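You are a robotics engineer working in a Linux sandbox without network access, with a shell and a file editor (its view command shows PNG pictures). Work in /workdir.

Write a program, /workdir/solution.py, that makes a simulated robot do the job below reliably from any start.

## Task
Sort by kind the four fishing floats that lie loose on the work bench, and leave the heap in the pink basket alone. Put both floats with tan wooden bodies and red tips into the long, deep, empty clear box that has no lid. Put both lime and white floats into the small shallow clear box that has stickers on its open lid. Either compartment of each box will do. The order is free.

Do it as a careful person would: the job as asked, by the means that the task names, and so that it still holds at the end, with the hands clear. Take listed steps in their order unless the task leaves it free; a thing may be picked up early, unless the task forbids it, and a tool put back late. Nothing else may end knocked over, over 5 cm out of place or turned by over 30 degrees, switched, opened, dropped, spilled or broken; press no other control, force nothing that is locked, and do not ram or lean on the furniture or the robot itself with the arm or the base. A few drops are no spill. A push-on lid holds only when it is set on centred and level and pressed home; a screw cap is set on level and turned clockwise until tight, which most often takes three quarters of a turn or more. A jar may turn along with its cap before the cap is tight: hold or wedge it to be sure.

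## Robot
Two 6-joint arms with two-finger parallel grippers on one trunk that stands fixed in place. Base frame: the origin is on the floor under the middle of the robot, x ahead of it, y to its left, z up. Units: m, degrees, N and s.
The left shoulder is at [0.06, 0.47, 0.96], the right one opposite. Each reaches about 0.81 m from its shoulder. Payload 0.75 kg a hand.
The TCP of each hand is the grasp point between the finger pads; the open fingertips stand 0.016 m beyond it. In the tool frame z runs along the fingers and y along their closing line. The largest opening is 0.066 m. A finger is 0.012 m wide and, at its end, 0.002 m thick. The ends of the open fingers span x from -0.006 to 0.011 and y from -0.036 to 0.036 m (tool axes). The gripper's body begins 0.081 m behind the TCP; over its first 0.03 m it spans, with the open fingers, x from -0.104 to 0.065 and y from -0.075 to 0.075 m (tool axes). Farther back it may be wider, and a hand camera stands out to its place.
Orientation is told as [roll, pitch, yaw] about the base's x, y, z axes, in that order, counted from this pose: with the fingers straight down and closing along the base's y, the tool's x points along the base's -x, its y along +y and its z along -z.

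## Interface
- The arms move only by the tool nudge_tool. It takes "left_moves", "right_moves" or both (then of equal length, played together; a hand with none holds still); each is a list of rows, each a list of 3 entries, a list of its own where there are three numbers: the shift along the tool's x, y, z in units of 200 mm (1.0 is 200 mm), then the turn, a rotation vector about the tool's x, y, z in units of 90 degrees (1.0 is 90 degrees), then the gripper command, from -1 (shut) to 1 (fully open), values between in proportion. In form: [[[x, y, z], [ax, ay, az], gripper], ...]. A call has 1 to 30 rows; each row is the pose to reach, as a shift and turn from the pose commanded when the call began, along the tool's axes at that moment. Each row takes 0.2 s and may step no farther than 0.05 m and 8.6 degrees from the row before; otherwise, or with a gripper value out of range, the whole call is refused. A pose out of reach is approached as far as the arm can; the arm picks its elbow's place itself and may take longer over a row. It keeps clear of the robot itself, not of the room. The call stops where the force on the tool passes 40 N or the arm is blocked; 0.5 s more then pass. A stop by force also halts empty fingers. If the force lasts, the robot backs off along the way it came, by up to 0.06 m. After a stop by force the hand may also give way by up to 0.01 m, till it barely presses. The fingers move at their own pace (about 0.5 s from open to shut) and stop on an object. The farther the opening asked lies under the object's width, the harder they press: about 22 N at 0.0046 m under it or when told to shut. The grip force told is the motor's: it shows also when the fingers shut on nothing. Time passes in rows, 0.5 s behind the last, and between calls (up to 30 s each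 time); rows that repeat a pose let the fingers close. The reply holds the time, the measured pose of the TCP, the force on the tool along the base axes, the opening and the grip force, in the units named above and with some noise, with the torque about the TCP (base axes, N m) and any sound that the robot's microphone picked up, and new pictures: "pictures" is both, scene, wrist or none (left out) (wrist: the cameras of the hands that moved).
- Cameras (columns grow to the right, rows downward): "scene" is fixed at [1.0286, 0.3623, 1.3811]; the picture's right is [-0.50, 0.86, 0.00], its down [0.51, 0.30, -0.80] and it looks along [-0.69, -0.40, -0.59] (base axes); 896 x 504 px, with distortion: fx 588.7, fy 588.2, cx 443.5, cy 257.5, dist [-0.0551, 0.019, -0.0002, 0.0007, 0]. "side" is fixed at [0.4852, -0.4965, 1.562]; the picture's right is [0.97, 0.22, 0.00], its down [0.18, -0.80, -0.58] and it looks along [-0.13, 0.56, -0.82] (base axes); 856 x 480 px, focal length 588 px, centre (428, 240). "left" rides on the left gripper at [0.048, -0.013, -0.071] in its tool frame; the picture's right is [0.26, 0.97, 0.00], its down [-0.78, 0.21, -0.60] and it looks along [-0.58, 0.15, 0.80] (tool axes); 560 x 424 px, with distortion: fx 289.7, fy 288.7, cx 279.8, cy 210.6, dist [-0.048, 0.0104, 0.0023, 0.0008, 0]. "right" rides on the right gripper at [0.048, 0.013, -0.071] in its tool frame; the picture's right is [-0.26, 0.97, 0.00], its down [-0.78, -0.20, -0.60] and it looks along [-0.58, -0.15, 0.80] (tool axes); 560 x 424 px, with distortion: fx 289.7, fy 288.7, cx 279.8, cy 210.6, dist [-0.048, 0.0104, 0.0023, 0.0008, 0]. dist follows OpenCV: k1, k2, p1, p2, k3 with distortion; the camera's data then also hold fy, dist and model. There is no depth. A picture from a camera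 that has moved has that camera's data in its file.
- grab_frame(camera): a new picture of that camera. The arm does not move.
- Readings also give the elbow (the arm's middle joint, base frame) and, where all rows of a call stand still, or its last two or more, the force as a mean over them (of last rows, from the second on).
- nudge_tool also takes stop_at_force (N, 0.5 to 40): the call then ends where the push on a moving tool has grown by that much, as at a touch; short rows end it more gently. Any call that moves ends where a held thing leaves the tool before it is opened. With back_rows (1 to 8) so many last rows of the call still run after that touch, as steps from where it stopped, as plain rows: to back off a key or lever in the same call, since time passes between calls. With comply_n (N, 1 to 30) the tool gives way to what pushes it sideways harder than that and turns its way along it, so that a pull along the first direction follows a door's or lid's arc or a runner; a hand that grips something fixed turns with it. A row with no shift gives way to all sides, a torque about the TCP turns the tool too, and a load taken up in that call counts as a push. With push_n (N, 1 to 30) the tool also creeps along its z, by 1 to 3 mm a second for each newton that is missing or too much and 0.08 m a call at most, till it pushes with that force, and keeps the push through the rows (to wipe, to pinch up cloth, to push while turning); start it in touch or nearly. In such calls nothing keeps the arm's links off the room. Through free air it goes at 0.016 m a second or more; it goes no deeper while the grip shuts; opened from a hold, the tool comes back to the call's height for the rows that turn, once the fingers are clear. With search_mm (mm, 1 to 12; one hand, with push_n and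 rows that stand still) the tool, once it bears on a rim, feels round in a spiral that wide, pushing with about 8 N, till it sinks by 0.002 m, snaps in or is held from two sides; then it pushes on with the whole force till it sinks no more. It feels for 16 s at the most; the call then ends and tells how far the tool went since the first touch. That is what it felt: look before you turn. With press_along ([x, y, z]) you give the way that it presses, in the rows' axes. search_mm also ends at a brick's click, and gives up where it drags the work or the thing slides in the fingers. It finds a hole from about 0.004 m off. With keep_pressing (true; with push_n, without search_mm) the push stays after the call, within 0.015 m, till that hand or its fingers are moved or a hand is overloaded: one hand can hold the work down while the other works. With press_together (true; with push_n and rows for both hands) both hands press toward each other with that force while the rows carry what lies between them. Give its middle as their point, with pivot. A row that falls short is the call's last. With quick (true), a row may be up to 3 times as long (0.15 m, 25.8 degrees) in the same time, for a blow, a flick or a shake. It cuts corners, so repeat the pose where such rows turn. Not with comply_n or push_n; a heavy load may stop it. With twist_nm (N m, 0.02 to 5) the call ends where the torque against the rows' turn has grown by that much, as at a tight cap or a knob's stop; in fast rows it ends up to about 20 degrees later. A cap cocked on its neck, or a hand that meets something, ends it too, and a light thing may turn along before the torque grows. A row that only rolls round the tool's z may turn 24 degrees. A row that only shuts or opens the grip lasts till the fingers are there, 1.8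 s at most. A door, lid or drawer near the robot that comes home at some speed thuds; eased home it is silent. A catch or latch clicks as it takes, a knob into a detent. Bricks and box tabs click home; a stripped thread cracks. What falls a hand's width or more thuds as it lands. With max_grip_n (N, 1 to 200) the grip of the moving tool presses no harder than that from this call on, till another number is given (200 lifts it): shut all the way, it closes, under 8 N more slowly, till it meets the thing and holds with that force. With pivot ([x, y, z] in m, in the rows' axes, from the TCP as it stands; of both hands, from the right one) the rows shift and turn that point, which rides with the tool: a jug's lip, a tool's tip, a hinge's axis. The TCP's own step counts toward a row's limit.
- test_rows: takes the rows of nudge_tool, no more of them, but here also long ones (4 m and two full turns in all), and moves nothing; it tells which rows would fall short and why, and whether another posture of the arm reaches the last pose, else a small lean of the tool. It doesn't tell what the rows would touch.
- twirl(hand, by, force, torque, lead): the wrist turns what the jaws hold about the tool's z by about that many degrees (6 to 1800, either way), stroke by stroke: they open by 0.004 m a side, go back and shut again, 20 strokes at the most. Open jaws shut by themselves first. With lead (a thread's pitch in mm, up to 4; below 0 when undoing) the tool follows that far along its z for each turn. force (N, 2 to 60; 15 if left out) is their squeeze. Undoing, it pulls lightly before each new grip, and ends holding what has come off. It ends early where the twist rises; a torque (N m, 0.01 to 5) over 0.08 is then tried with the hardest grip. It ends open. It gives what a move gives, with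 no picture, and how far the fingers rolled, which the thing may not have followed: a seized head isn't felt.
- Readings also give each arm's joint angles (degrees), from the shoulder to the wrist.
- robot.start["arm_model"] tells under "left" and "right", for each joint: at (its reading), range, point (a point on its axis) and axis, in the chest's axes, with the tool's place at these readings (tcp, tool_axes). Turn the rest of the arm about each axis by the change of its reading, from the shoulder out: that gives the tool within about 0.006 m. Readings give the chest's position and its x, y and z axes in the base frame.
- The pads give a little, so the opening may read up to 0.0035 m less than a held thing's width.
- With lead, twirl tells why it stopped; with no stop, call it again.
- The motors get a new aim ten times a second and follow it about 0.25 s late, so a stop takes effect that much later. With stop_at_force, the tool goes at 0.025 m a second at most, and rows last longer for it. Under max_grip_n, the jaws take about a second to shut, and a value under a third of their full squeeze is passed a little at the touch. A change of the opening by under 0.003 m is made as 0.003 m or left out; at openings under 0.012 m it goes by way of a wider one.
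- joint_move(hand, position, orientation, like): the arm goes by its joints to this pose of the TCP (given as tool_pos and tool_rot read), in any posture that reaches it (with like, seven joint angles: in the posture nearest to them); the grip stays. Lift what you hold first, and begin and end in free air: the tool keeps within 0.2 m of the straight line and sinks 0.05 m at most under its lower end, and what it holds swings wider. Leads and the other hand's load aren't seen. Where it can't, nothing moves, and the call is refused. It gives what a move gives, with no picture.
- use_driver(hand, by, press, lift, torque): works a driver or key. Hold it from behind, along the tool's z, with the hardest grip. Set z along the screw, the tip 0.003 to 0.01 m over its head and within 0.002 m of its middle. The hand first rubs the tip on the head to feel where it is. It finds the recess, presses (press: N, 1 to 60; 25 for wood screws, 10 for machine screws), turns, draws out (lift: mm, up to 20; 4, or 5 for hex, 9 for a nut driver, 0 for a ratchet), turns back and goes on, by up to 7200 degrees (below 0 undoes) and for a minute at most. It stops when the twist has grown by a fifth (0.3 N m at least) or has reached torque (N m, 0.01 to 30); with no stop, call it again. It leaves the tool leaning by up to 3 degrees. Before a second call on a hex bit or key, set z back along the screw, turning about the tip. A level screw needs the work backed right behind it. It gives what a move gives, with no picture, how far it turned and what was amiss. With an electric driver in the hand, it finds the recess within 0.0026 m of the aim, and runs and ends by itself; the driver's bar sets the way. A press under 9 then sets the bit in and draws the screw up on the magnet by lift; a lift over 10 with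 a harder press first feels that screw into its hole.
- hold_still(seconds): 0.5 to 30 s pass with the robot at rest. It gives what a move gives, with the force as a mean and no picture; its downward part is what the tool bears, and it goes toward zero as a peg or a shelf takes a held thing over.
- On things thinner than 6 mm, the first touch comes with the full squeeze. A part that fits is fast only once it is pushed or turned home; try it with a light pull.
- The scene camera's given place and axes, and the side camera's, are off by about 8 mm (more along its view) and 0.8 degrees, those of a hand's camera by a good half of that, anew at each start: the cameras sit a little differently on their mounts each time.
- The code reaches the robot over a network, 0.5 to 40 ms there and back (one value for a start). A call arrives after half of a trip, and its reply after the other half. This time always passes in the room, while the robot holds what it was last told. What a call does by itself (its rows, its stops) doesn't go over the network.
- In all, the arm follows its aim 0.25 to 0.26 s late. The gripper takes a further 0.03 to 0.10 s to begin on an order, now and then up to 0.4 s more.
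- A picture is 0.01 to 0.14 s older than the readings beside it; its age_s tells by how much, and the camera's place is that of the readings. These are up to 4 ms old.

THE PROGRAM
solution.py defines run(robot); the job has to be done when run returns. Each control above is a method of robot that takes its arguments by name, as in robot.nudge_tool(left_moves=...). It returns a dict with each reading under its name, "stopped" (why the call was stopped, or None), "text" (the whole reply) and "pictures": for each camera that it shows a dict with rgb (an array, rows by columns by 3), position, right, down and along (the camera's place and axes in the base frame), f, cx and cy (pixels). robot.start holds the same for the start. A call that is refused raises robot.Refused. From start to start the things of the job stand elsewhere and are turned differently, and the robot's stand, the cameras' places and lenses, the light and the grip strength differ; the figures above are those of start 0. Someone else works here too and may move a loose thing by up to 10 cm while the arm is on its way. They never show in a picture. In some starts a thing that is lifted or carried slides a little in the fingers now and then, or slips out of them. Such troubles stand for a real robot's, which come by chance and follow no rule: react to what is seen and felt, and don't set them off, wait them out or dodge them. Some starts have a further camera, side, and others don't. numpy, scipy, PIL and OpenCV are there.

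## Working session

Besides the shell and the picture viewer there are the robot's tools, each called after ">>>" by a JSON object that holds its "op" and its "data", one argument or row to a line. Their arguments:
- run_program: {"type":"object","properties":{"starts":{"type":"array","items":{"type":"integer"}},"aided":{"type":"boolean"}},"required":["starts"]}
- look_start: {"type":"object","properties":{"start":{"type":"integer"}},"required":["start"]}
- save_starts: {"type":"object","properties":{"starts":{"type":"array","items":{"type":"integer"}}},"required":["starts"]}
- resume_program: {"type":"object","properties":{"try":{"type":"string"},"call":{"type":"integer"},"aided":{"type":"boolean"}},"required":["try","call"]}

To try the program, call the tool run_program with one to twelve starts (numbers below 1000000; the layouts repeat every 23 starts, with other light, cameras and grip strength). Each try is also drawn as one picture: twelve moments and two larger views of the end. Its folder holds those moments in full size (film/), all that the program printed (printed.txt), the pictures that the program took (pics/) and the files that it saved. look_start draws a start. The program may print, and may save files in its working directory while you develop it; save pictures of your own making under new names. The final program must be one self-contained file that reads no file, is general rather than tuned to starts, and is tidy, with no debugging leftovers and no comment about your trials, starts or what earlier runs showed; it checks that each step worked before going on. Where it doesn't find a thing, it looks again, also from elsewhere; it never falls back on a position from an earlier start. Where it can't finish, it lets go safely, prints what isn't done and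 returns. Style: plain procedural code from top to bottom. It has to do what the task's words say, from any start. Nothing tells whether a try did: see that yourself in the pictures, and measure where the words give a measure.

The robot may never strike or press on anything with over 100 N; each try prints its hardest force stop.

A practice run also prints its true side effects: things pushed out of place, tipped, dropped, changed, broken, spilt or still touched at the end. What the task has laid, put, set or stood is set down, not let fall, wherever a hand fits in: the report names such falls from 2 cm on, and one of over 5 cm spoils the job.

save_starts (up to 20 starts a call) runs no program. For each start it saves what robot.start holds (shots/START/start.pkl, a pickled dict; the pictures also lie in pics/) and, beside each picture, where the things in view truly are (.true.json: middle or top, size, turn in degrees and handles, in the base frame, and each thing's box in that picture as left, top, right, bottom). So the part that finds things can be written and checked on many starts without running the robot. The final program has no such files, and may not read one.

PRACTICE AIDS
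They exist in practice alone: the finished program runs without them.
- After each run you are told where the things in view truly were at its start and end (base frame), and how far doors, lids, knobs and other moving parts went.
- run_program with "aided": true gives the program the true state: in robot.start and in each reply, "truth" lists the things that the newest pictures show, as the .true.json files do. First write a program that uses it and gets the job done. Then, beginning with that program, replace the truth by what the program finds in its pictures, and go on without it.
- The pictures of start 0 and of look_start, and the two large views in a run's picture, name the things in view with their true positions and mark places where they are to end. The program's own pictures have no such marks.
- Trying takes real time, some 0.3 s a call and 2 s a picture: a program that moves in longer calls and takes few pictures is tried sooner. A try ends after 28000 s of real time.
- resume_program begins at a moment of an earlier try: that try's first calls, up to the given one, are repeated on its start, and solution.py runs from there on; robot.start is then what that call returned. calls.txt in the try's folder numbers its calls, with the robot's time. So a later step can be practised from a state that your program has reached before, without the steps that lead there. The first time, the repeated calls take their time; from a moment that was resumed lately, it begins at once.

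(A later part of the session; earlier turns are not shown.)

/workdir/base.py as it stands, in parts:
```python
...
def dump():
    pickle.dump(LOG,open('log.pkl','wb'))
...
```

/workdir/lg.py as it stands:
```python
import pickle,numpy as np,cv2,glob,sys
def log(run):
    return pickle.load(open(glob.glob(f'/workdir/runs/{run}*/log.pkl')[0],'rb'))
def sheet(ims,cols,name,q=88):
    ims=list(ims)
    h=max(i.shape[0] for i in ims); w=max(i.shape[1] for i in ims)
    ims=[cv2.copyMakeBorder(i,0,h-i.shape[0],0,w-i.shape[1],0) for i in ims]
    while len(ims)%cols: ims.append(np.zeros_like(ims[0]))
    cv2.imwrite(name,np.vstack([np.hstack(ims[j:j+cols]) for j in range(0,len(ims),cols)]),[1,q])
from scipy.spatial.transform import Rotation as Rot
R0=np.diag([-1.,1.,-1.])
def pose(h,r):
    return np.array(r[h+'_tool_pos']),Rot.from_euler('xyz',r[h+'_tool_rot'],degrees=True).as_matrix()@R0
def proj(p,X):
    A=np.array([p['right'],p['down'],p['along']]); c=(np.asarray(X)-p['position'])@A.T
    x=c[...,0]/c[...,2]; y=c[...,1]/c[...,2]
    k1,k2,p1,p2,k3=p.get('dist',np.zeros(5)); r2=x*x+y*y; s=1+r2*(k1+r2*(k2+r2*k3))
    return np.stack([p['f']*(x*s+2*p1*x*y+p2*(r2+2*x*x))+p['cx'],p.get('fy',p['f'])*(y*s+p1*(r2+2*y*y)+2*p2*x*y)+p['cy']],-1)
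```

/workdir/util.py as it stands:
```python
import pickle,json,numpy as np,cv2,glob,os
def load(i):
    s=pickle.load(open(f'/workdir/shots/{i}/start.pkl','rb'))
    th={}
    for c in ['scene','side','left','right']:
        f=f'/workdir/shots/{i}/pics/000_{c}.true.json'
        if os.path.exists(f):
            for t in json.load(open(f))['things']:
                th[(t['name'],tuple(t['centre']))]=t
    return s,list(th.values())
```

View /workdir/v/a.jpg

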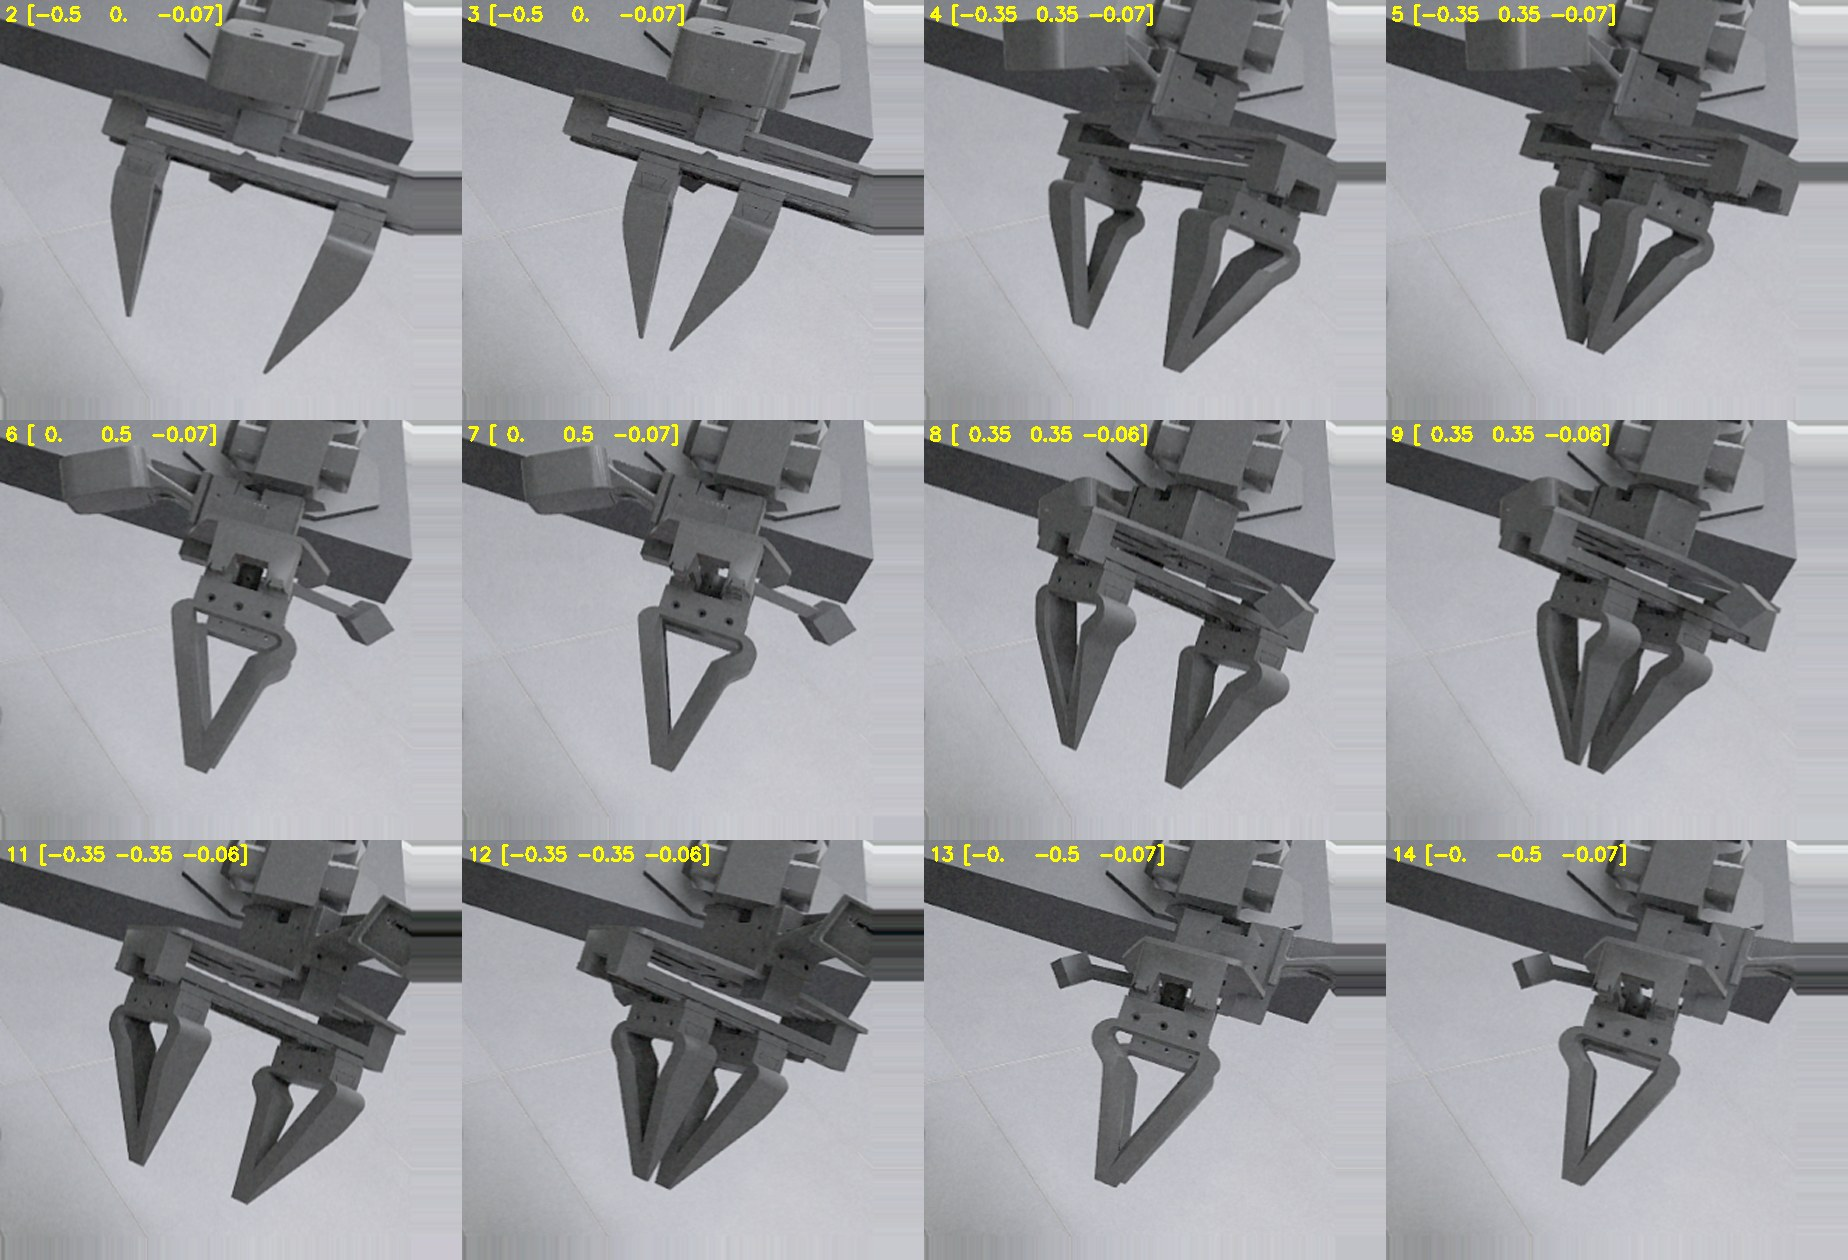

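```bash
cd /workdir; python3 -c "
from lg import *
L=log('004')
ims=[]
for k,ax,off in ((3,1,0.0),(7,0,0.012)):
    r=L[k][2];p=r['pictures']['scene']; t,R=pose('left',r)
    a=np.arange(-0.12,0.1,0.00025); z=np.arange(-0.16,0.04,0.00025)
    A,Z=np.meshgrid(a,z); X=np.zeros(A.shape+(3,)); X[...,ax]=A; X[...,1-ax]=off; X[...,2]=Z
    u=proj(p,t+X@R.T).astype(np.float32)
    im=cv2.remap(p['rgb'][:,:,::-1].copy(),u[...,0],u[...,1],cv2.INTER_CUBIC)
    im=(255*(im/255.)**0.6).astype(np.uint8)
    for v in range(-12,10):
        x=int((v*0.01+0.12)/0.00025); cv2.line(im,(x,0),(x,800),(0,0,255) if v==0 else (255,200,0),1); cv2.putText(im,str(v),(x+2,795),0,.45,(0,0,0),1)
    for v in range(-16,4):
        y=int((v*0.01+0.16)/0.00025); cv2.line(im,(0,y),(880,y),(0,0,255) if v==0 else (255,200,0),1); cv2.putText(im,str(v),(2,y-2),0,.45,(0,0,0),1)
    ims.append(im)
sheet(ims,2,'v/a.jpg')
"
```

```text
(no output)
```

View /workdir/v/a.jpg

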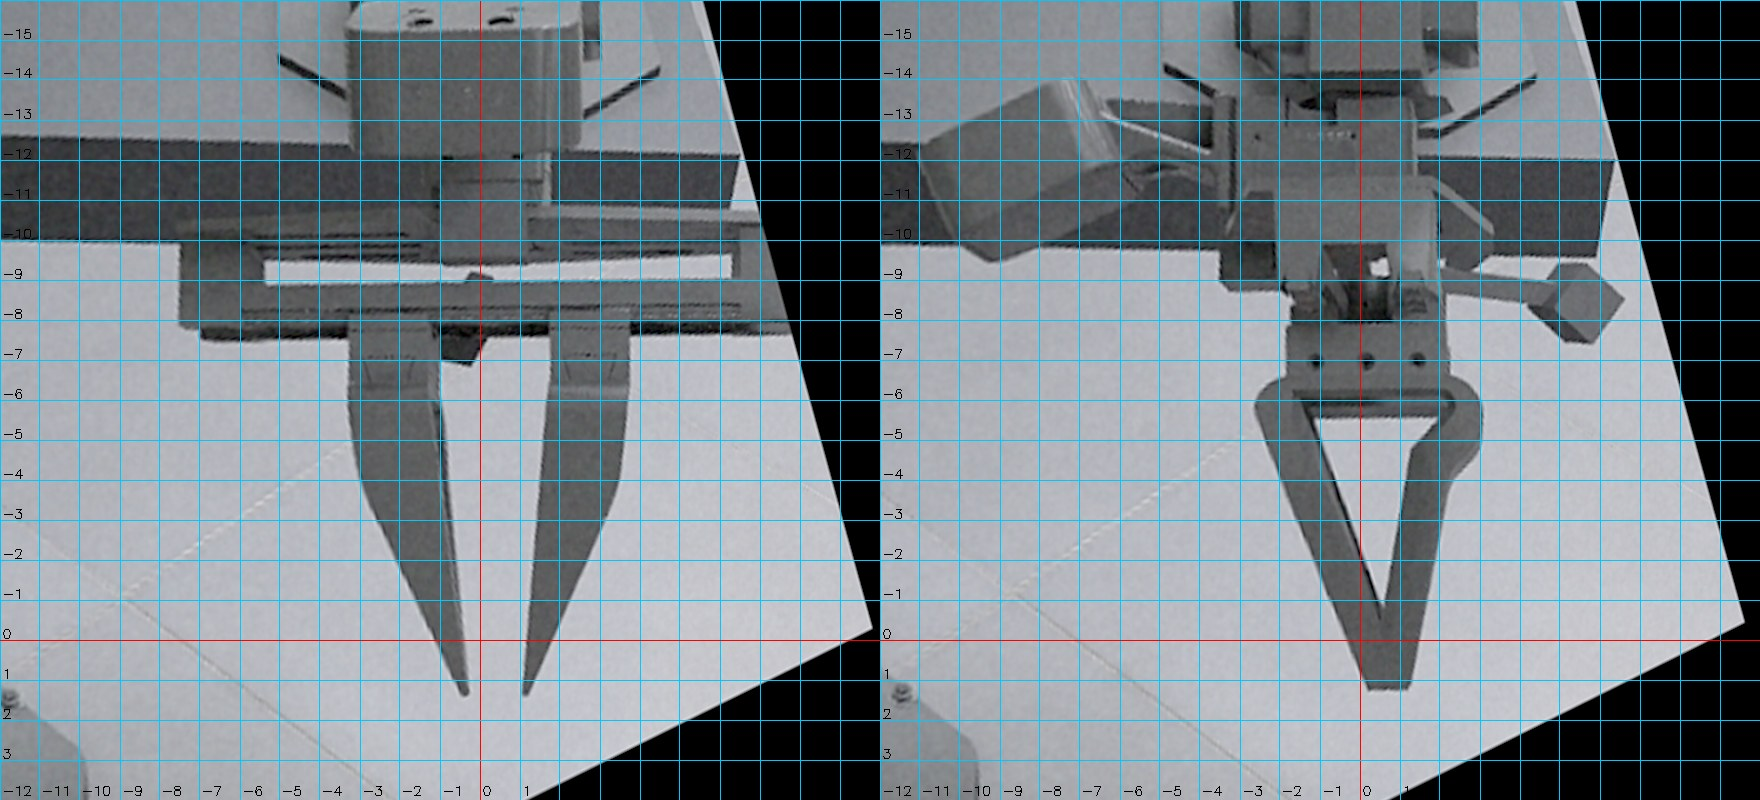

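```bash
cd /workdir
python3 -c "
from lg import *
from util import load
ims=[]
for i,cam,name,z,ext in ((7,'scene','labelled sorting box',0.79,(-.08,.08,-.06,.16)),(3,'scene','labelled sorting box',0.79,(-.08,.08,-.06,.16)),(13,'scene','deep sorting box',0.822,(-.06,.06,-.12,.12)),(3,'scene','deep sorting box',0.822,(-.06,.06,-.12,.12))):
    s,th=load(i); p=s['pictures'][cam]; t=[t for t in th if t['name']==name][0]
    yaw=np.radians(t['yaw']-(90 if 'deep' in name else 0)); c,sn=np.cos(yaw),np.sin(yaw)
    a=np.arange(ext[0],ext[1],0.0003); b=np.arange(ext[2],ext[3],0.0003)[::-1]
    A,B=np.meshgrid(a,b); X=np.stack([t['centre'][0]+c*A-sn*B,t['centre'][1]+sn*A+c*B,A*0+z],-1)
    u=proj(p,X).astype(np.float32)
    im=cv2.remap(p['rgb'][:,:,::-1].copy(),u[...,0],u[...,1],cv2.INTER_CUBIC)
    for v in range(-20,20):
        x=int((v*0.01-ext[0])/0.0003); cv2.line(im,(x,0),(x,12),(0,0,255) if v==0 else (255,200,0),1)
        y=int((ext[3]-v*0.01)/0.0003); cv2.line(im,(0,y),(12,y),(0,0,255) if v==0 else (255,200,0),1)
    ims.append(cv2.copyMakeBorder(im,0,801-im.shape[0],0,0,0))
cv2.imwrite('v/a.jpg',np.hstack(ims),[1,92])
"
```

```text
(no output)
```

View /workdir/v/a.jpg

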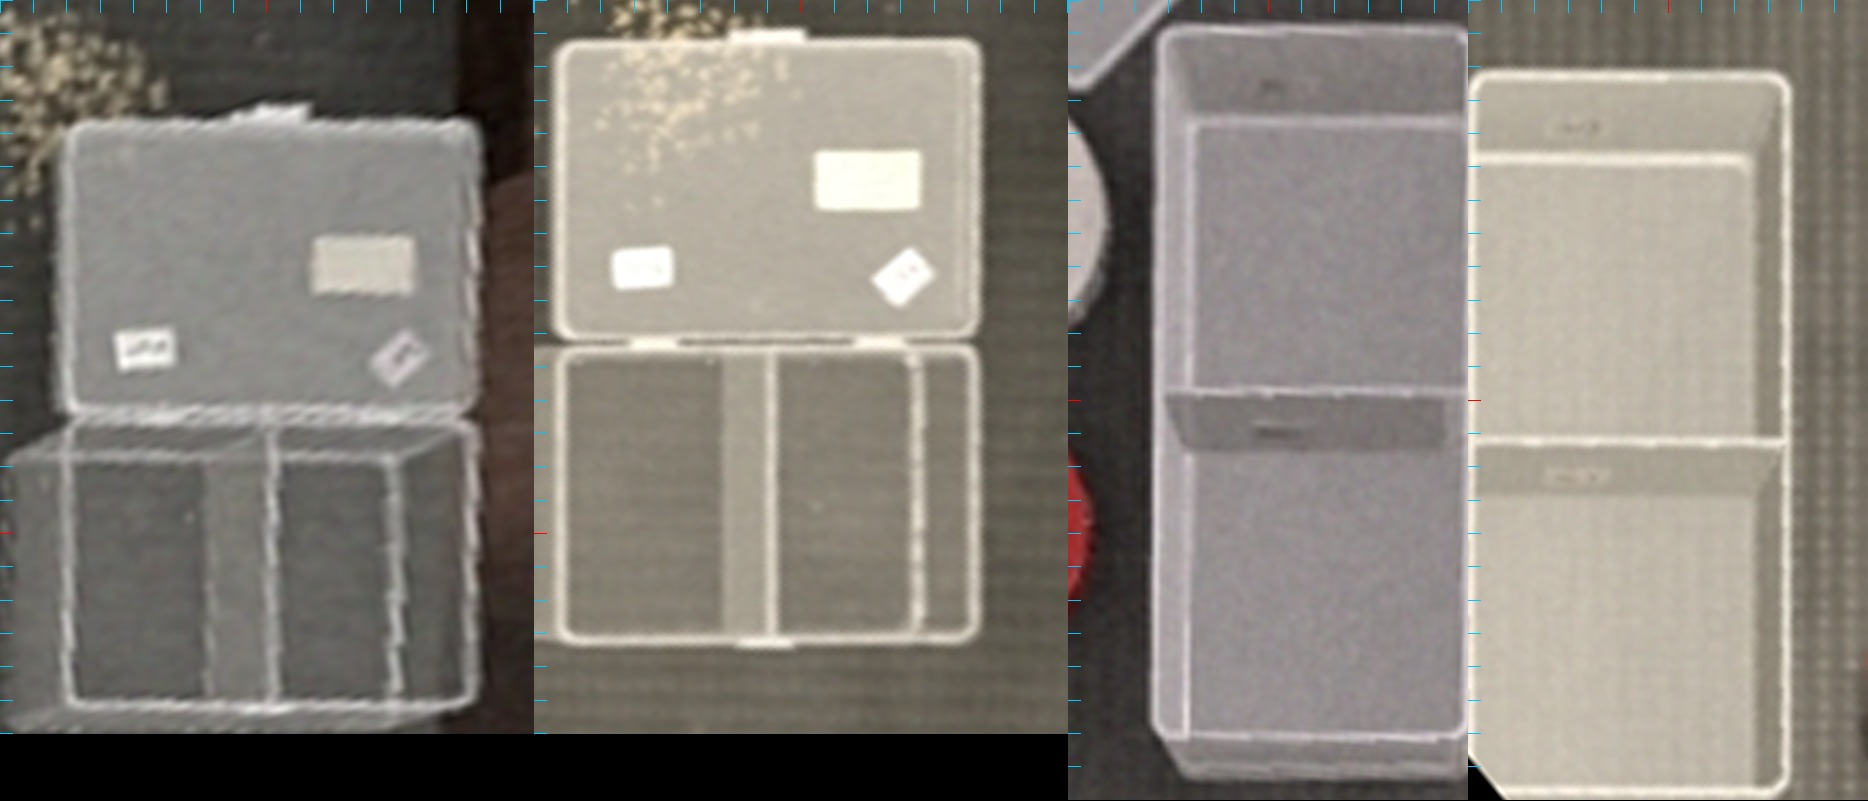

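```bash
cd /workdir; python3 -c "
from lg import *
L=log('004')
ims=[]
for k,(n,a,r) in enumerate(L):
    for c,p in r['pictures'].items():
        if c in('left','right') and k>0:
            im=cv2.resize(p['rgb'][:,:,::-1],None,fx=.5,fy=.5,interpolation=cv2.INTER_AREA); cv2.putText(im,f'{k}',(5,200),0,.6,(0,255,255),2); ims.append(im)
sheet(ims[:12]+ims[22:34],6,'v/a.jpg')
L3=log('003')
ims=[]
for LL,k,c,u in ((L3,10,'left',(458,42)),(L3,22,'left',(95,42)),(L3,27,'right',(457,97)),(L3,22,'left',(365,130))):
    im=cv2.getRectSubPix(LL[k][2]['pictures'][c]['rgb'][:,:,::-1].copy(),(100,90),u)
    ims.append(cv2.resize(im,None,fx=4,fy=4,interpolation=cv2.INTER_CUBIC))
sheet(ims,4,'v/b.jpg')
"
```

```text
(no output)
```

View /workdir/v/a.jpg

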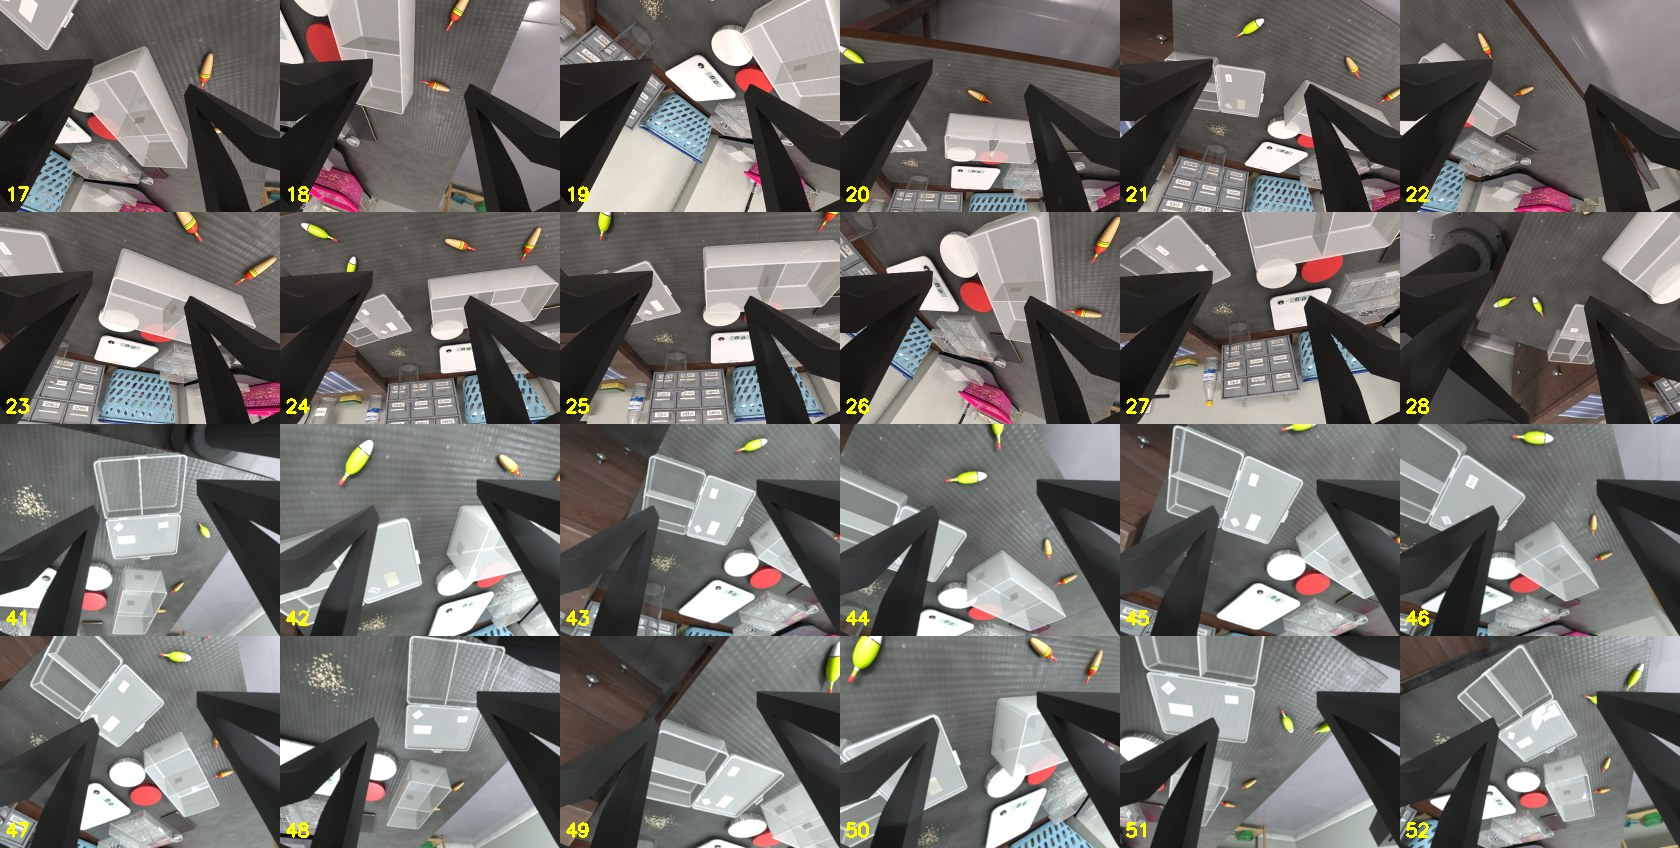

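View /workdir/v/b.jpg

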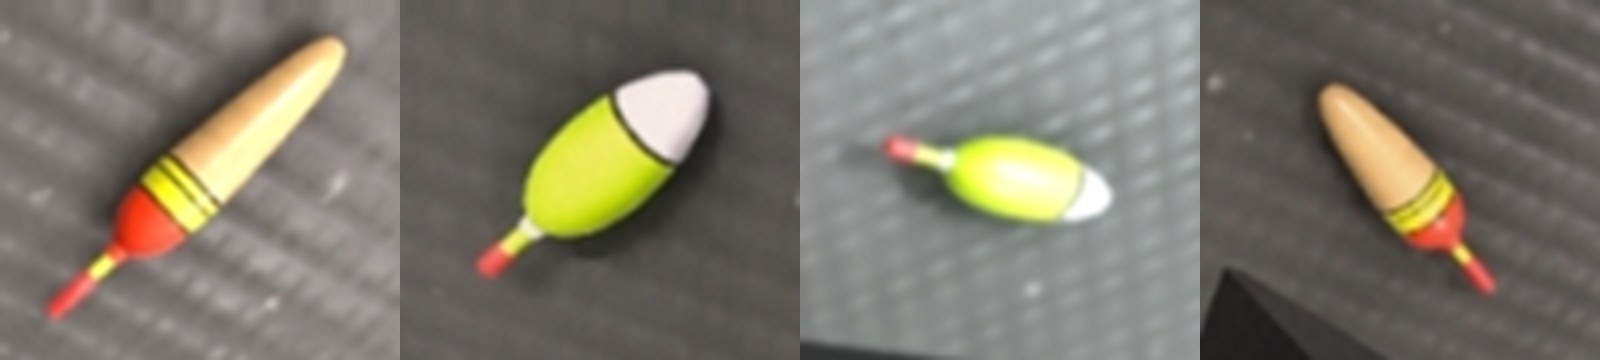

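```bash
cd /workdir; cat > kin.py <<'E'
import numpy as np
from scipy.spatial.transform import Rotation as Rot
IDX=[0,1,3,4,5,6]
def chain(m,q,chest=np.array([0,0,0.96])):
    R=np.eye(3); t=chest.copy(); pts=[];axs=[]
    for i,a in zip(IDX,q):
        p=np.array(m['point'][i]); ax=np.array(m['axis'][i]); ax=ax/np.linalg.norm(ax)
        pts.append(R@p+t); axs.append(R@ax)
        Q=Rot.from_rotvec(ax*np.radians(a-m['at'][i])).as_matrix()
        t=R@(p-Q@p)+t; R=R@Q
    tcp=R@np.array(m['tcp'])+t; Rt=R@Rot.from_matrix(np.array(m['tool_axes']).T).as_matrix()
    pts=np.array(pts);axs=np.array(axs)
    J=np.vstack([np.cross(axs,tcp-pts).T,axs.T])
    return tcp,Rt,J,pts,axs
def diff(p,R,p0,R0): return np.r_[p-p0,Rot.from_matrix(R@R0.T).as_rotvec()]
def ik(m,p,R,q):
    q=np.array(q,float)
    for _ in range(20):
        p0,R0,J,_,_=chain(m,q); e=diff(p,R,p0,R0); q+=np.degrees(np.linalg.solve(J.T@J+1e-6*np.eye(6),J.T@e))
    return q
E
python3 -c "
from lg import *
from kin import *
np.set_printoptions(precision=2,suppress=True,linewidth=150)
L=log('004'); am=L[0][2]['arm_model']
prev={}
for k,(n,a,r) in enumerate(L[:86]):
    if k==0: continue
    h=a['h']; q=np.array(r[h+'_joint angles'])[IDX]; p,R=pose(h,r)
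    p0,R0_,J,_,_=chain(am[h],q)
    qm=ik(am[h],p,R,q); qc=ik(am[h],a['p'],a['R'],q)
    if h in prev and (15<k<32 or k>62): print(k,h[0],'fk',np.round((p0-p)*1000,1),'mv',np.round(qm-prev[h]),'lead',qc-qm, 'q',np.round(qm[1:3]))
    prev[h]=qm
"
```

```text
16 l fk [-0.1 -0.1  0.1] mv [33.  0.  4.  6. 36.  2.] lead [ 0.18 -0.09 -0.43  0.11  0.61  0.17] q [31. 66.]
17 l fk [-0.1 -0.2  0.2] mv [  3.  14. -11.   0. -14.  46.] lead [ 0.13 -0.53 -0.45 -0.1  -0.54  0.29] q [45. 55.]
18 l fk [-0.2  0.1  0.1] mv [-9. -3. -3. -0.  8. 20.] lead [-0.19 -3.03 -0.25  0.07 -0.27  0.04] q [42. 53.]
19 l fk [ 0.5  0.5 -0.7] mv [ 12.   1.  -4.  -0. -21. -32.] lead [ 0.08 -0.15 -1.29  0.28 -0.02 -0.44] q [44. 49.]
20 l fk [ 0.4  0.  -0. ] mv [ -9. -25.  43.   0.  14. -49.] lead [-0.17 -2.3   0.21 -0.22  0.16 -0.33] q [19. 92.]
21 l fk [ 0.2  0.2 -0.5] mv [ 17.  19. -35.  -0.  13.  30.] lead [ 0.03 -0.27 -0.93  0.13  0.51  0.05] q [37. 57.]
22 l fk [0.  0.  0.4] mv [-24. -20.  30.   0.  -8.   5.] lead [-0.12 -2.33 -0.16 -0.05 -0.13  0.23] q [17. 87.]
23 l fk [-0.2 -0.3 -0.1] mv [ 10.  23. -23.   0. -10. -19.] lead [ 0.08 -0.34 -0.67 -0.09 -0.55 -0.43] q [40. 64.]
24 l fk [-0.1  0.4 -0.3] mv [  3. -11.   6.  -0.  12. -27.] lead [ 0.31 -2.64 -0.06 -0.09  0.39 -0.25] q [29. 70.]
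25 l fk [-0.4 -0.1  0.1] mv [  0.  12. -18.   0.   2.   5.] lead [-0.02 -0.52 -0.41 -0.1  -0.24  0.61] q [41. 52.]
26 l fk [ 0.1  0.2 -0.3] mv [ -2.   2.  -1.   0. -16.  71.] lead [ 0.17 -0.41 -0.57 -0.3  -0.46  0.59] q [43. 50.]
27 l fk [0.2 0.3 0. ] mv [  1.   1.  -6.  -0.  11. -79.] lead [ 0.18 -0.69 -1.11 -0.1   0.32 -0.09] q [44. 44.]
28 l fk [-0.5 -0.4 -0.4] mv [  4. -13.  24.   0.   8. -46.] lead [ 0.34 -2.63  0.08 -0.19  0.13  0.25] q [31. 69.]
29 l fk [-0.3  0.2 -0.5] mv [  1.  11.  -7.  -0. -14.  39.] lead [ 0.13 -0.67  0.07  0.05 -1.06  0.34] q [41. 61.]
30 l fk [ 0.1  0.5 -0.1] mv [ -3.   1. -14.   0.   5. -31.] lead [ 0.   -1.95 -1.03 -0.13  0.33  0.  ] q [43. 48.]
31 l fk [-0.2  0.  -0.1] mv [-15. -15.  34.  -0.  -6.  63.] lead [-0.19 -2.61  0.28  0.18 -0.1   0.32] q [27. 81.]
63 r fk [0.3 0.3 0.1] mv [ 0. -9. 21.  0.  6. 47.] lead [-0.22 -2.51  0.16  0.13  0.03  0.24] q [28. 84.]
64 r fk [-0.2  0.2  0.3] mv [-0.  3.  4. -0. -8.  0.] lead [-0.19 -0.6   0.61  0.18 -0.62  0.12] q [31. 88.]
65 r fk [ 0.3  0.1 -0. ] mv [ 0.  0.  0.  0. -1. -0.] lead [-0.21 -0.56  0.41  0.06 -0.46  0.16] q [32. 88.]
66 r fk [0.1 0.1 0.6] mv [ 0.  0.  0. -0. -1.  0.] lead [-0.23 -0.44  0.34  0.18 -0.51  0.08] q [32. 89.]
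67 r fk [-0.1 -0.2  0.2] mv [-0.  0. -0.  0.  0. -0.] lead [-0.23 -0.95  0.12  0.16  0.02  0.09] q [32. 89.]
68 r fk [-0.2 -0.1  0.1] mv [-0. -0.  0.  0.  1. -0.] lead [-0.2  -1.36 -0.21  0.11  0.16  0.15] q [32. 89.]
69 r fk [-0.3 -0.2  0.2] mv [ 0.  0. -0. -0.  1.  0.] lead [-0.21 -1.86 -0.44  0.15  0.08  0.12] q [32. 89.]
70 r fk [-0.5 -0.  -0.1] mv [-0. -0. -0.  0.  1. -0.] lead [-0.16 -2.28 -0.53  0.11  0.1   0.2 ] q [32. 89.]
71 r fk [-0.5 -0.3 -0.4] mv [ 0. -0. -0.  0.  1. -0.] lead [-0.17 -2.49 -0.63  0.08  0.11  0.2 ] q [32. 88.]
72 r fk [-0.   0.1  0.1] mv [ 0. -0. -1.  0.  1.  0.] lead [-0.18 -2.59 -0.44  0.08  0.02  0.19] q [32. 88.]
73 r fk [ 0.1 -0.1  0. ] mv [-0. -0.  0. -0. -1.  0.] lead [-0.15 -1.66  0.01  0.17 -0.26  0.08] q [32. 88.]
74 r fk [ 0.1 -0.3  0.2] mv [-0.  0.  1.  0. -1. -0.] lead [-0.14 -0.78 -0.02  0.13 -0.31  0.09] q [32. 89.]
75 r fk [ 0.1 -0.1  0.5] mv [ 0.  1.  0. -0. -1.  0.] lead [-0.15 -0.38  0.3   0.18 -0.54  0.06] q [32. 89.]
76 r fk [ 0.1 -0.1  0. ] mv [-0.  1.  1. -0. -1. -0.] lead [-0.15 -0.27  0.14  0.18 -0.48  0.06] q [33. 89.]
77 r fk [ 0.2  0.2 -0. ] mv [-0.  1.  0.  0. -1. -0.] lead [-0.09 -0.43  0.29  0.06 -0.47  0.17] q [34. 90.]
78 r fk [ 0.  -0.1 -0.1] mv [ 0.  1.  0. -0. -1.  0.] lead [-0.1  -0.29  0.17  0.07 -0.49  0.17] q [35. 90.]
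79 r fk [-0.1 -0.2  0.4] mv [-0.  1.  0. -0. -1. -0.] lead [-0.09 -0.3   0.22  0.07 -0.53  0.17] q [36. 90.]
80 r fk [ 0.4  0.1 -0.1] mv [ 0.  1.  0. -0. -1.  0.] lead [-0.12 -0.29  0.15  0.08 -0.37  0.13] q [37. 90.]
81 r fk [-0.1 -0.1 -0.2] mv [-0.  1. -0.  0. -1. -0.] lead [-0.09 -0.47  0.37  0.07 -0.51  0.17] q [38. 90.]
82 r fk [0.1 0.  0.3] mv [ 0.  0.  0. -0. -0.  0.] lead [-0.09 -0.17  0.36  0.07 -0.79  0.16] q [38. 90.]
83 r fk [0.2 0.1 0.4] mv [ 0. -0.  0. -0. -0.  0.] lead [-0.1   0.43  0.36  0.07 -1.3  -0.15] q [38. 90.]
84 r fk [-0.  -0.1  0.1] mv [-0.  0.  0. -0. -0.  0.] lead [-0.1   1.03  0.36  0.08 -1.8  -0.45] q [38. 90.]
85 r fk [0.1 0.1 0.2] mv [ 0. -0.  0. -0. -0.  0.] lead [-0.1   1.66  0.31  0.09 -2.28 -0.65] q [38. 90.]
```

```bash
cd /workdir
cat > vis.py <<'E'
import numpy as np, cv2
from scipy.spatial.transform import Rotation as Rot
from scipy.ndimage import gaussian_filter1d, maximum_filter1d
BENCH=0.76
def camera(p):
    A=Rot.from_matrix(np.array([p['right'],p['down'],p['along']]).T).as_matrix()
    return dict(pos=np.array(p['position'],float),R=A,f=np.array([p['f'],p.get('fy',p['f'])]),c=np.array([p['cx'],p['cy']]),dist=np.array(p.get('dist',np.zeros(5)),float),rgb=p['rgb'])
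def to_pixels(cam,c):
    z=np.maximum(c[...,2],1e-3)
    x=np.clip(c[...,0]/z,-1.6,1.6); y=np.clip(c[...,1]/z,-1.6,1.6)
    k1,k2,p1,p2,k3=cam['dist']; r2=x*x+y*y; s=1+r2*(k1+r2*(k2+r2*k3))
    return np.stack([x*s+2*p1*x*y+p2*(r2+2*x*x),y*s+p1*(r2+2*y*y)+2*p2*x*y],-1)*cam['f']+cam['c']
def project(cam,X): return to_pixels(cam,(X-cam['pos'])@cam['R'])
def sample(img,u,fill=0):
    sh=u.shape[:-1]; u=u.reshape(-1,2).astype(np.float32); n=len(u); pad=-n%1024
    u=np.vstack([u,np.zeros((pad,2),np.float32)]).reshape(-1,1024,2)
    o=cv2.remap(img,u,None,cv2.INTER_LINEAR,borderMode=cv2.BORDER_CONSTANT,borderValue=(fill,)*4)
    return o.reshape((-1,)+img.shape[2:])[:n].reshape(sh+img.shape[2:])
def rect(x0,x1,y0,y1,z,r=0.005):
    return [((x0+r,y0,z),(x1-r,y0,z)),((x0+r,y1,z),(x1-r,y1,z)),((x0,y0+r,z),(x0,y1-r,z)),((x1,y0+r,z),(x1,y1-r,z))]
LINES={'deep':rect(-.107,.107,-.047,.047,.0615)+[((0,-.043,.0605),(0,.043,.0605))],
       'shallow':rect(-.062,.062,-.044,.044,.0295)+[((0,-.040,.0285),(0,.040,.0285))]+rect(-.062,.062,.048,.136,.0295)}
def pieces(kind,step=0.011):
    P=[];T=[]
    for a,b in LINES[kind]:
        a=np.array(a);b=np.array(b); n=int(round(np.linalg.norm(b-a)/step))
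        for k in range(n): P.append(a+(b-a)*(k+.5)/n); T.append((b-a)/n)
    return np.array(P),np.array(T)
def rz(a): return np.array([[np.cos(a),-np.sin(a),0],[np.sin(a),np.cos(a),0],[0,0,1]])
def placed(kind,x,y,yaw):
    P,T=pieces(kind); R=rz(yaw); return P@R.T+[x,y,BENCH],T@R.T
def grey(cam):
    if 'grey' not in cam: cam['grey']=cv2.GaussianBlur(cam['rgb'].astype(np.float32).mean(2),(0,0),0.6)
    return cam['grey']
def moved(cam,d,pivot):
    Q=Rot.from_rotvec(d[3:]).as_matrix(); c=dict(cam); c['pos']=pivot+Q@(cam['pos']-pivot)+d[:3]; c['R']=Q@cam['R']; return c
def profiles(cam,P,T,reach):
    """ridge strength across each piece"""
    g=grey(cam)
    u=project(cam,P); t=project(cam,P+T/2)-project(cam,P-T/2)
    n=np.stack([-t[:,1],t[:,0]],1); n/=np.linalg.norm(n,axis=1,keepdims=True)+1e-9
    depth=np.linalg.norm(P-cam['pos'],axis=1)
    w=np.maximum(2.0,0.0022*cam['f'][0]/depth); step=w/4
    K=int(min(200,np.max(reach/step)))+8
    off=np.arange(-K,K+1)
    pts=u[:,None,None]+(off[None,:,None]*step[:,None,None])[...,None]*n[:,None,None]+np.linspace(-.4,.4,5)[None,None,:,None]*t[:,None,None]
    I=sample(g,pts,np.nan).mean(2)
    I=np.log(I+25)
    c=I[:,4:-4]; l=c-I[:,:-8]; r=c-I[:,8:]
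    lo=np.minimum(l,r); hi=np.maximum(l,r)
    s=0.75*np.tanh(np.maximum(lo,0)/0.07)+0.25*np.tanh(np.maximum(hi+2*np.minimum(lo,0),0)/0.15)*(lo>-0.02)
    s=np.nan_to_num(s)*(c>np.log(95))
    return u,n,step,s
def jac(cam,P,n,pivot):
    u=project(cam,P)
    return np.stack([((project(moved(cam,e*1e-4,pivot),P)-u)*n).sum(1)/1e-4 for e in np.eye(6)],1)
def search(cam,P,T,cov,pivot,rng,mean=np.zeros(6),N=3000):
    """anneal"""
    cam0=cam; d=mean.copy(); info=np.linalg.inv(cov); C=cov
    for outer in range(3):
        cam=moved(cam0,d,pivot)
        c=(P-cam['pos'])@cam['R']; u=to_pixels(cam,c); H,W=cam['rgb'].shape[:2]
        ok=(c[:,2]>0.03)&(u>-30).all(1)&(u<[W+30,H+30]).all(1)
        if ok.sum()<6: return d,0,C
        t=project(cam,P[ok]+T[ok]/2)-project(cam,P[ok]-T[ok]/2); n=np.stack([-t[:,1],t[:,0]],1); n/=np.linalg.norm(n,axis=1,keepdims=True)+1e-9
        J=jac(cam,P[ok],n,pivot)
        u,n,step,s=profiles(cam,P[ok],T[ok],3*np.sqrt(np.einsum('ij,jk,ik->i',J,C,J)))
        K=s.shape[1]//2; Js=J/step[:,None]; rows=np.arange(len(J))
        X=rng.multivariate_normal(np.zeros(6),C,N*4); jit=C
        for wide in ((9,6,4,3,2,1.2,.6) if outer==0 else (3,2,1.2,.6)):
            b=gaussian_filter1d(maximum_filter1d(s,int(wide*2)//2*2+1,axis=1),wide*.7,axis=1) if wide>1 else gaussian_filter1d(s,.7,axis=1)
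            b[:,0]=b[:,-1]=0
            for rep in range(2):
                idx=np.clip(np.rint(X@Js.T).astype(int)+K,0,2*K)
                E=X+d-mean
                sc=b[rows,idx].sum(1)-0.5*np.einsum('ij,jk,ik->i',E,info,E)
                top=np.argsort(-sc)[:N//30]; best=X[top[0]]; bs=sc[top[0]]
                jit=np.linalg.inv(4*info+Js.T@Js/len(Js)/(wide*.5)**2)
                X=np.vstack([X[top],np.repeat(X[top],29,0)+rng.multivariate_normal(np.zeros(6),jit,len(top)*29)])
        d=d+best; C=np.linalg.inv(2*info+Js.T@Js/len(Js)/2.0**2)
    return d,bs,C
def draw(cam,P,T,im=None,col=(0,0,255)):
    if im is None: im=cam['rgb'][:,:,::-1].copy()
    for p,t in zip(P,T):
        if ((p-cam['pos'])@cam['R'])[2]>0.02:
            a=project(cam,p-t*.3); b=project(cam,p+t*.3)
            cv2.line(im,tuple((a*16).astype(int)),tuple((b*16).astype(int)),col,1,cv2.LINE_AA,4)
    return im
E
cat > t1.py <<'E'
from lg import *
from vis import *
from kin import *
import time
np.set_printoptions(precision=1,suppress=True,linewidth=150)
L=log('004')
P1,T1=placed('deep',0.622,0.085,np.radians(-135)); P2,T2=placed('shallow',0.44,-0.168,np.radians(-30))
P=np.vstack([P1,P2]);T=np.vstack([T1,T2]); rng=np.random.default_rng(0); ims=[]; out=[]
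for k,(n,a,r) in enumerate(L):
    for c,p in r['pictures'].items():
        if c in('left','right'):
            cam=camera(p); t,R=pose(c,r); t0=time.time()
            cov=np.diag(np.r_[[.008]*3,[np.radians(2.5)]*3]**2)
            res=[search(cam,P,T,cov,t,rng) for _ in range(3)]
            d,s,C=max(res,key=lambda x:x[1])
            q=np.array(r[c+'_joint angles'])[IDX]; az=np.radians(-q[0] if c=='left' else q[0]); Z=rz(az)
            print(k,c[0],np.array([x[1] for x in res]),d[:3]@Z*1000,np.degrees(d[3:]@Z),q)
            out.append((k,c,d,s,q,t,R))
            im=draw(moved(cam,d,t),P,T); cv2.putText(im,f'{k} {s:.0f}',(5,400),0,.9,(0,255,255),2); ims.append(cv2.resize(im,None,fx=.66,fy=.66,interpolation=cv2.INTER_AREA))
sheet(ims[2:12]+ims[24:29],5,'v/a.jpg'); pickle.dump(out,open('fit004.pkl','wb'))
E
time python3 t1.py
```

```text
0 r [47.4 48.  48. ] [-4.1 -6.7  3.1] [ 2.3  2.8 -5.2] [60.1 12.8 69.4 -0.1 98.3 60. ]
0 l [29.8 31.3 30.2] [ 11.5 -19.4  -2.7] [ 2.5 -6.4 -1.7] [41.1  9.8 87.4  0.  83.4 40.9]
17 l [50.8 50.1 50.9] [  8.1 -12.3   4.1] [ 2.1 -6.4 -2.2] [42.7 45.4 55.4  0.1 68.3 49.8]
18 l [29.5 29.4 28.7] [  4.  -13.7   8.9] [ 2.8 -5.1 -2.1] [33.5 42.  52.8  0.  75.9 69.5]
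19 l [18.5 18.6 18.6] [ 10.6 -14.3   7.2] [ 3.5 -5.1 -1.5] [45.  43.6 49.1 -0.2 54.5 37.1]
20 l [30.8 30.5 30.8] [ 10.5 -18.2   0.2] [ 1.6 -6.4 -2. ] [ 36.   18.7  92.3   0.2  68.5 -12.1]
21 l [37.8 37.8 36.8] [ 12.4 -13.5   3.6] [ 0.9 -6.2 -2.7] [53.4 37.5 57.  -0.1 81.1 18.3]
22 l [17.2 17.1 16.9] [ 7.  -5.8  5.3] [ 0.8 -5.9 -3. ] [29.7 17.  86.6  0.  73.5 23.8]
23 l [28.3 28.2 28.1] [  8.2 -12.1   4.3] [ 1.2 -6.8 -3.2] [40.  40.1 63.5  0.  63.7  4.5]
24 l [56.8 56.8 56.9] [  8.6 -13.2   4. ] [ 0.9 -6.4 -2.8] [ 42.5  29.5  69.7   0.1  75.8 -22.6]
25 l [49.9 50.2 51.1] [  8.3 -15.4   1.7] [ 1.5 -6.8 -2.4] [ 42.7  41.3  51.9   0.1  78.2 -18. ]
26 l [32.8 33.3 32.8] [  4.5 -12.3   6.7] [ 2.8 -6.4 -2.3] [40.5 43.5 50.5  0.4 62.1 52.6]
27 l [37.8 38.  37.5] [  6.5 -13.9   4.9] [ 1.1 -6.5 -2.9] [ 41.4  44.   44.4   0.1  72.9 -26.2]
28 l [42.5 42.7 41.3] [ 11.  -12.3   0. ] [-0.4 -5.5 -3.2] [ 45.6  30.8  68.9   0.1  80.9 -71.9]
29 l [48.5 49.1 48.5] [  8.5 -14.4   5.2] [ 0.7 -6.4 -3.3] [ 46.8  41.4  61.6   0.   66.8 -32.6]
30 l [43.9 43.9 44.4] [  5.3 -14.6   5.4] [ 0.6 -6.1 -2.9] [ 43.6  42.6  47.9   0.   72.1 -63.1]
31 l [27.5 27.7 27.4] [  1.2 -12.2  10.2] [ 1.1 -5.6 -2.7] [29.  27.5 81.3 -0.2 66.1 -0.4]
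32 l [30.3 29.9 30.1] [ 10.6 -14.5  -1.1] [ 1.5 -6.8 -2.6] [38.3 26.9 71.1 -0.1 76.6 -6.2]
33 l [41.4 41.7 41.1] [  6.5 -16.7   4.8] [ 2.  -6.3 -2.3] [ 37.3  38.1  59.2  -0.1  71.5 -13.3]
34 l [32.6 32.8 32.5] [ 6.3 -7.5  2.8] [ 0.9 -6.  -2.6] [33.  39.6 47.9  0.  92.3 36.4]
35 l [1.6 0.9 1.3] [ 7.1  0.5 10. ] [ 1.9 -3.5 -1.8] [25.3 38.4 69.5  0.1 67.4 76.6]
36 l [25.1 25.2 24.9] [  1.3 -10.9  12.4] [ 1.8 -6.3 -2.1] [41.2 38.5 57.7 -0.2 46.5 51.8]
37 l [53.7 54.1 54. ] [  7.2 -13.2   3.6] [ 0.6 -6.9 -3.4] [ 45.4  38.3  57.1  -0.2  71.7 -36.9]
38 l [49.6 48.6 49.4] [  9.1 -14.2  -0.7] [ 1.9 -6.5 -2.2] [40.8 44.2 39.8 -0.1 96.5 36.7]
41 r [89.4 90.3 89.6] [ 3.  -4.8 -1.2] [ 2.4  1.8 -5.7] [ 36.6  25.3  80.    0.   77.1 -41.2]
42 r [26.6 26.1 26.2] [ -4.7 -14.   -4.4] [ 3.7  2.3 -6.4] [53.4 41.5 67.8  0.1 50.4 69. ]
43 r [58.7 60.1 59.5] [ -3.2 -11.9  -0.1] [ 3.   2.3 -5.5] [48.3 27.2 71.5  0.  79.  38.7]
44 r [56.4 55.5 56.2] [ -4.3 -13.6  -2. ] [ 2.7  2.  -5.4] [56.7 44.5 55.9  0.  75.2 34.4]
45 r [67.4 67.6 68.4] [ -3.  -12.1  -0.1] [ 3.   2.2 -5.3] [47.3 39.6 55.5  0.1 83.6 33.9]
46 r [64.6 64.9 65.6] [ -2.4 -12.7  -2.7] [ 3.   1.9 -5.5] [53.3 39.2 60.4 -0.1 69.9 21.1]
47 r [84.4 84.1 84.7] [-0.8 -8.8 -0.3] [ 2.   2.2 -5.2] [48.4 41.4 46.9  0.1 91.4 15.1]
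48 r [91.4 91.6 91.7] [ 3.6 -3.2 -0.4] [ 2.5  1.6 -5.5] [ 33.5  31.8  67.4  -0.1  80.1 -52.4]
49 r [52.9 52.7 53.1] [ -3.7 -11.9  -0.4] [ 2.6  2.4 -6.7] [52.2 24.1 97.6  0.2 55.5 35.4]
50 r [33.4 33.6 32.9] [ -5.6 -15.   -4.2] [ 4.6  2.1 -5.6] [51.2 41.9 67.7  0.1 43.4 70.5]
51 r [60.4 60.8 60.7] [ 2.7 -6.9  0.1] [ 3.2  2.  -5.8] [ 47.5  28.4  81.    0.1  65.2 -44. ]
52 r [82.3 83.4 84.1] [-0.1 -8.3 -1.5] [ 2.7  1.8 -5.9] [46.1 19.6 85.7 -0.2 70.  -2. ]
53 r [8.9 8.7 8.8] [-4.6 -1.1 -5.2] [-0.2  0.4 -5.1] [ 56.5  43.4  57.   -0.1  65.4 -60.5]
54 r [39.7 40.  40. ] [ 2.9 -6.3 -2. ] [ 3.3  1.5 -5.1] [ 46.2  39.1  54.8  -0.1  71.3 -40.2]
55 r [81.6 81.  81.3] [ 3.1 -6.6 -0.1] [ 2.4  1.8 -5.9] [ 38.3  37.6  71.5   0.1  67.2 -34.6]
56 r [81.1 81.1 79.7] [-0.4 -9.  -0. ] [ 3.   1.8 -5.7] [ 50.2  22.2  80.5   0.   74.8 -12.9]
57 r [13.4 13.6 13.8] [-2.1 -3.3 -4.3] [ 3.  -0.  -5.6] [ 52.1  30.1  74.2   0.   76.  -76.8]
58 r [83.3 82.1 82.8] [ 1.8 -6.8 -0.6] [ 2.5  1.9 -5.9] [ 36.8  18.4  89.4  -0.2  66.9 -14.5]
59 r [83.5 82.1 82.7] [ 0.3 -6.1 -1.3] [ 2.   1.7 -6. ] [ 43.8  19.9  86.8   0.1  72.6 -12.6]
60 r [7.7 7.5 7.6] [-9.  -2.3 -7.5] [-0.6 -1.8 -0.6] [ 52.8  43.8  64.   -0.3  50.3 -38.5]
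61 r [42.1 42.  42.3] [ -7.  -10.5  -0.2] [ 2.6  2.5 -6.8] [50.3 27.8 92.2  0.  56.5 65.8]
62 r [27.2 26.7 26.6] [ 2.  -9.4  0.3] [ 4.   1.8 -5.4] [ 54.4  37.9  63.5  -0.3  63.8 -42.3]
real	0m28.324s
user	0m53.536s
sys	0m0.945s
```

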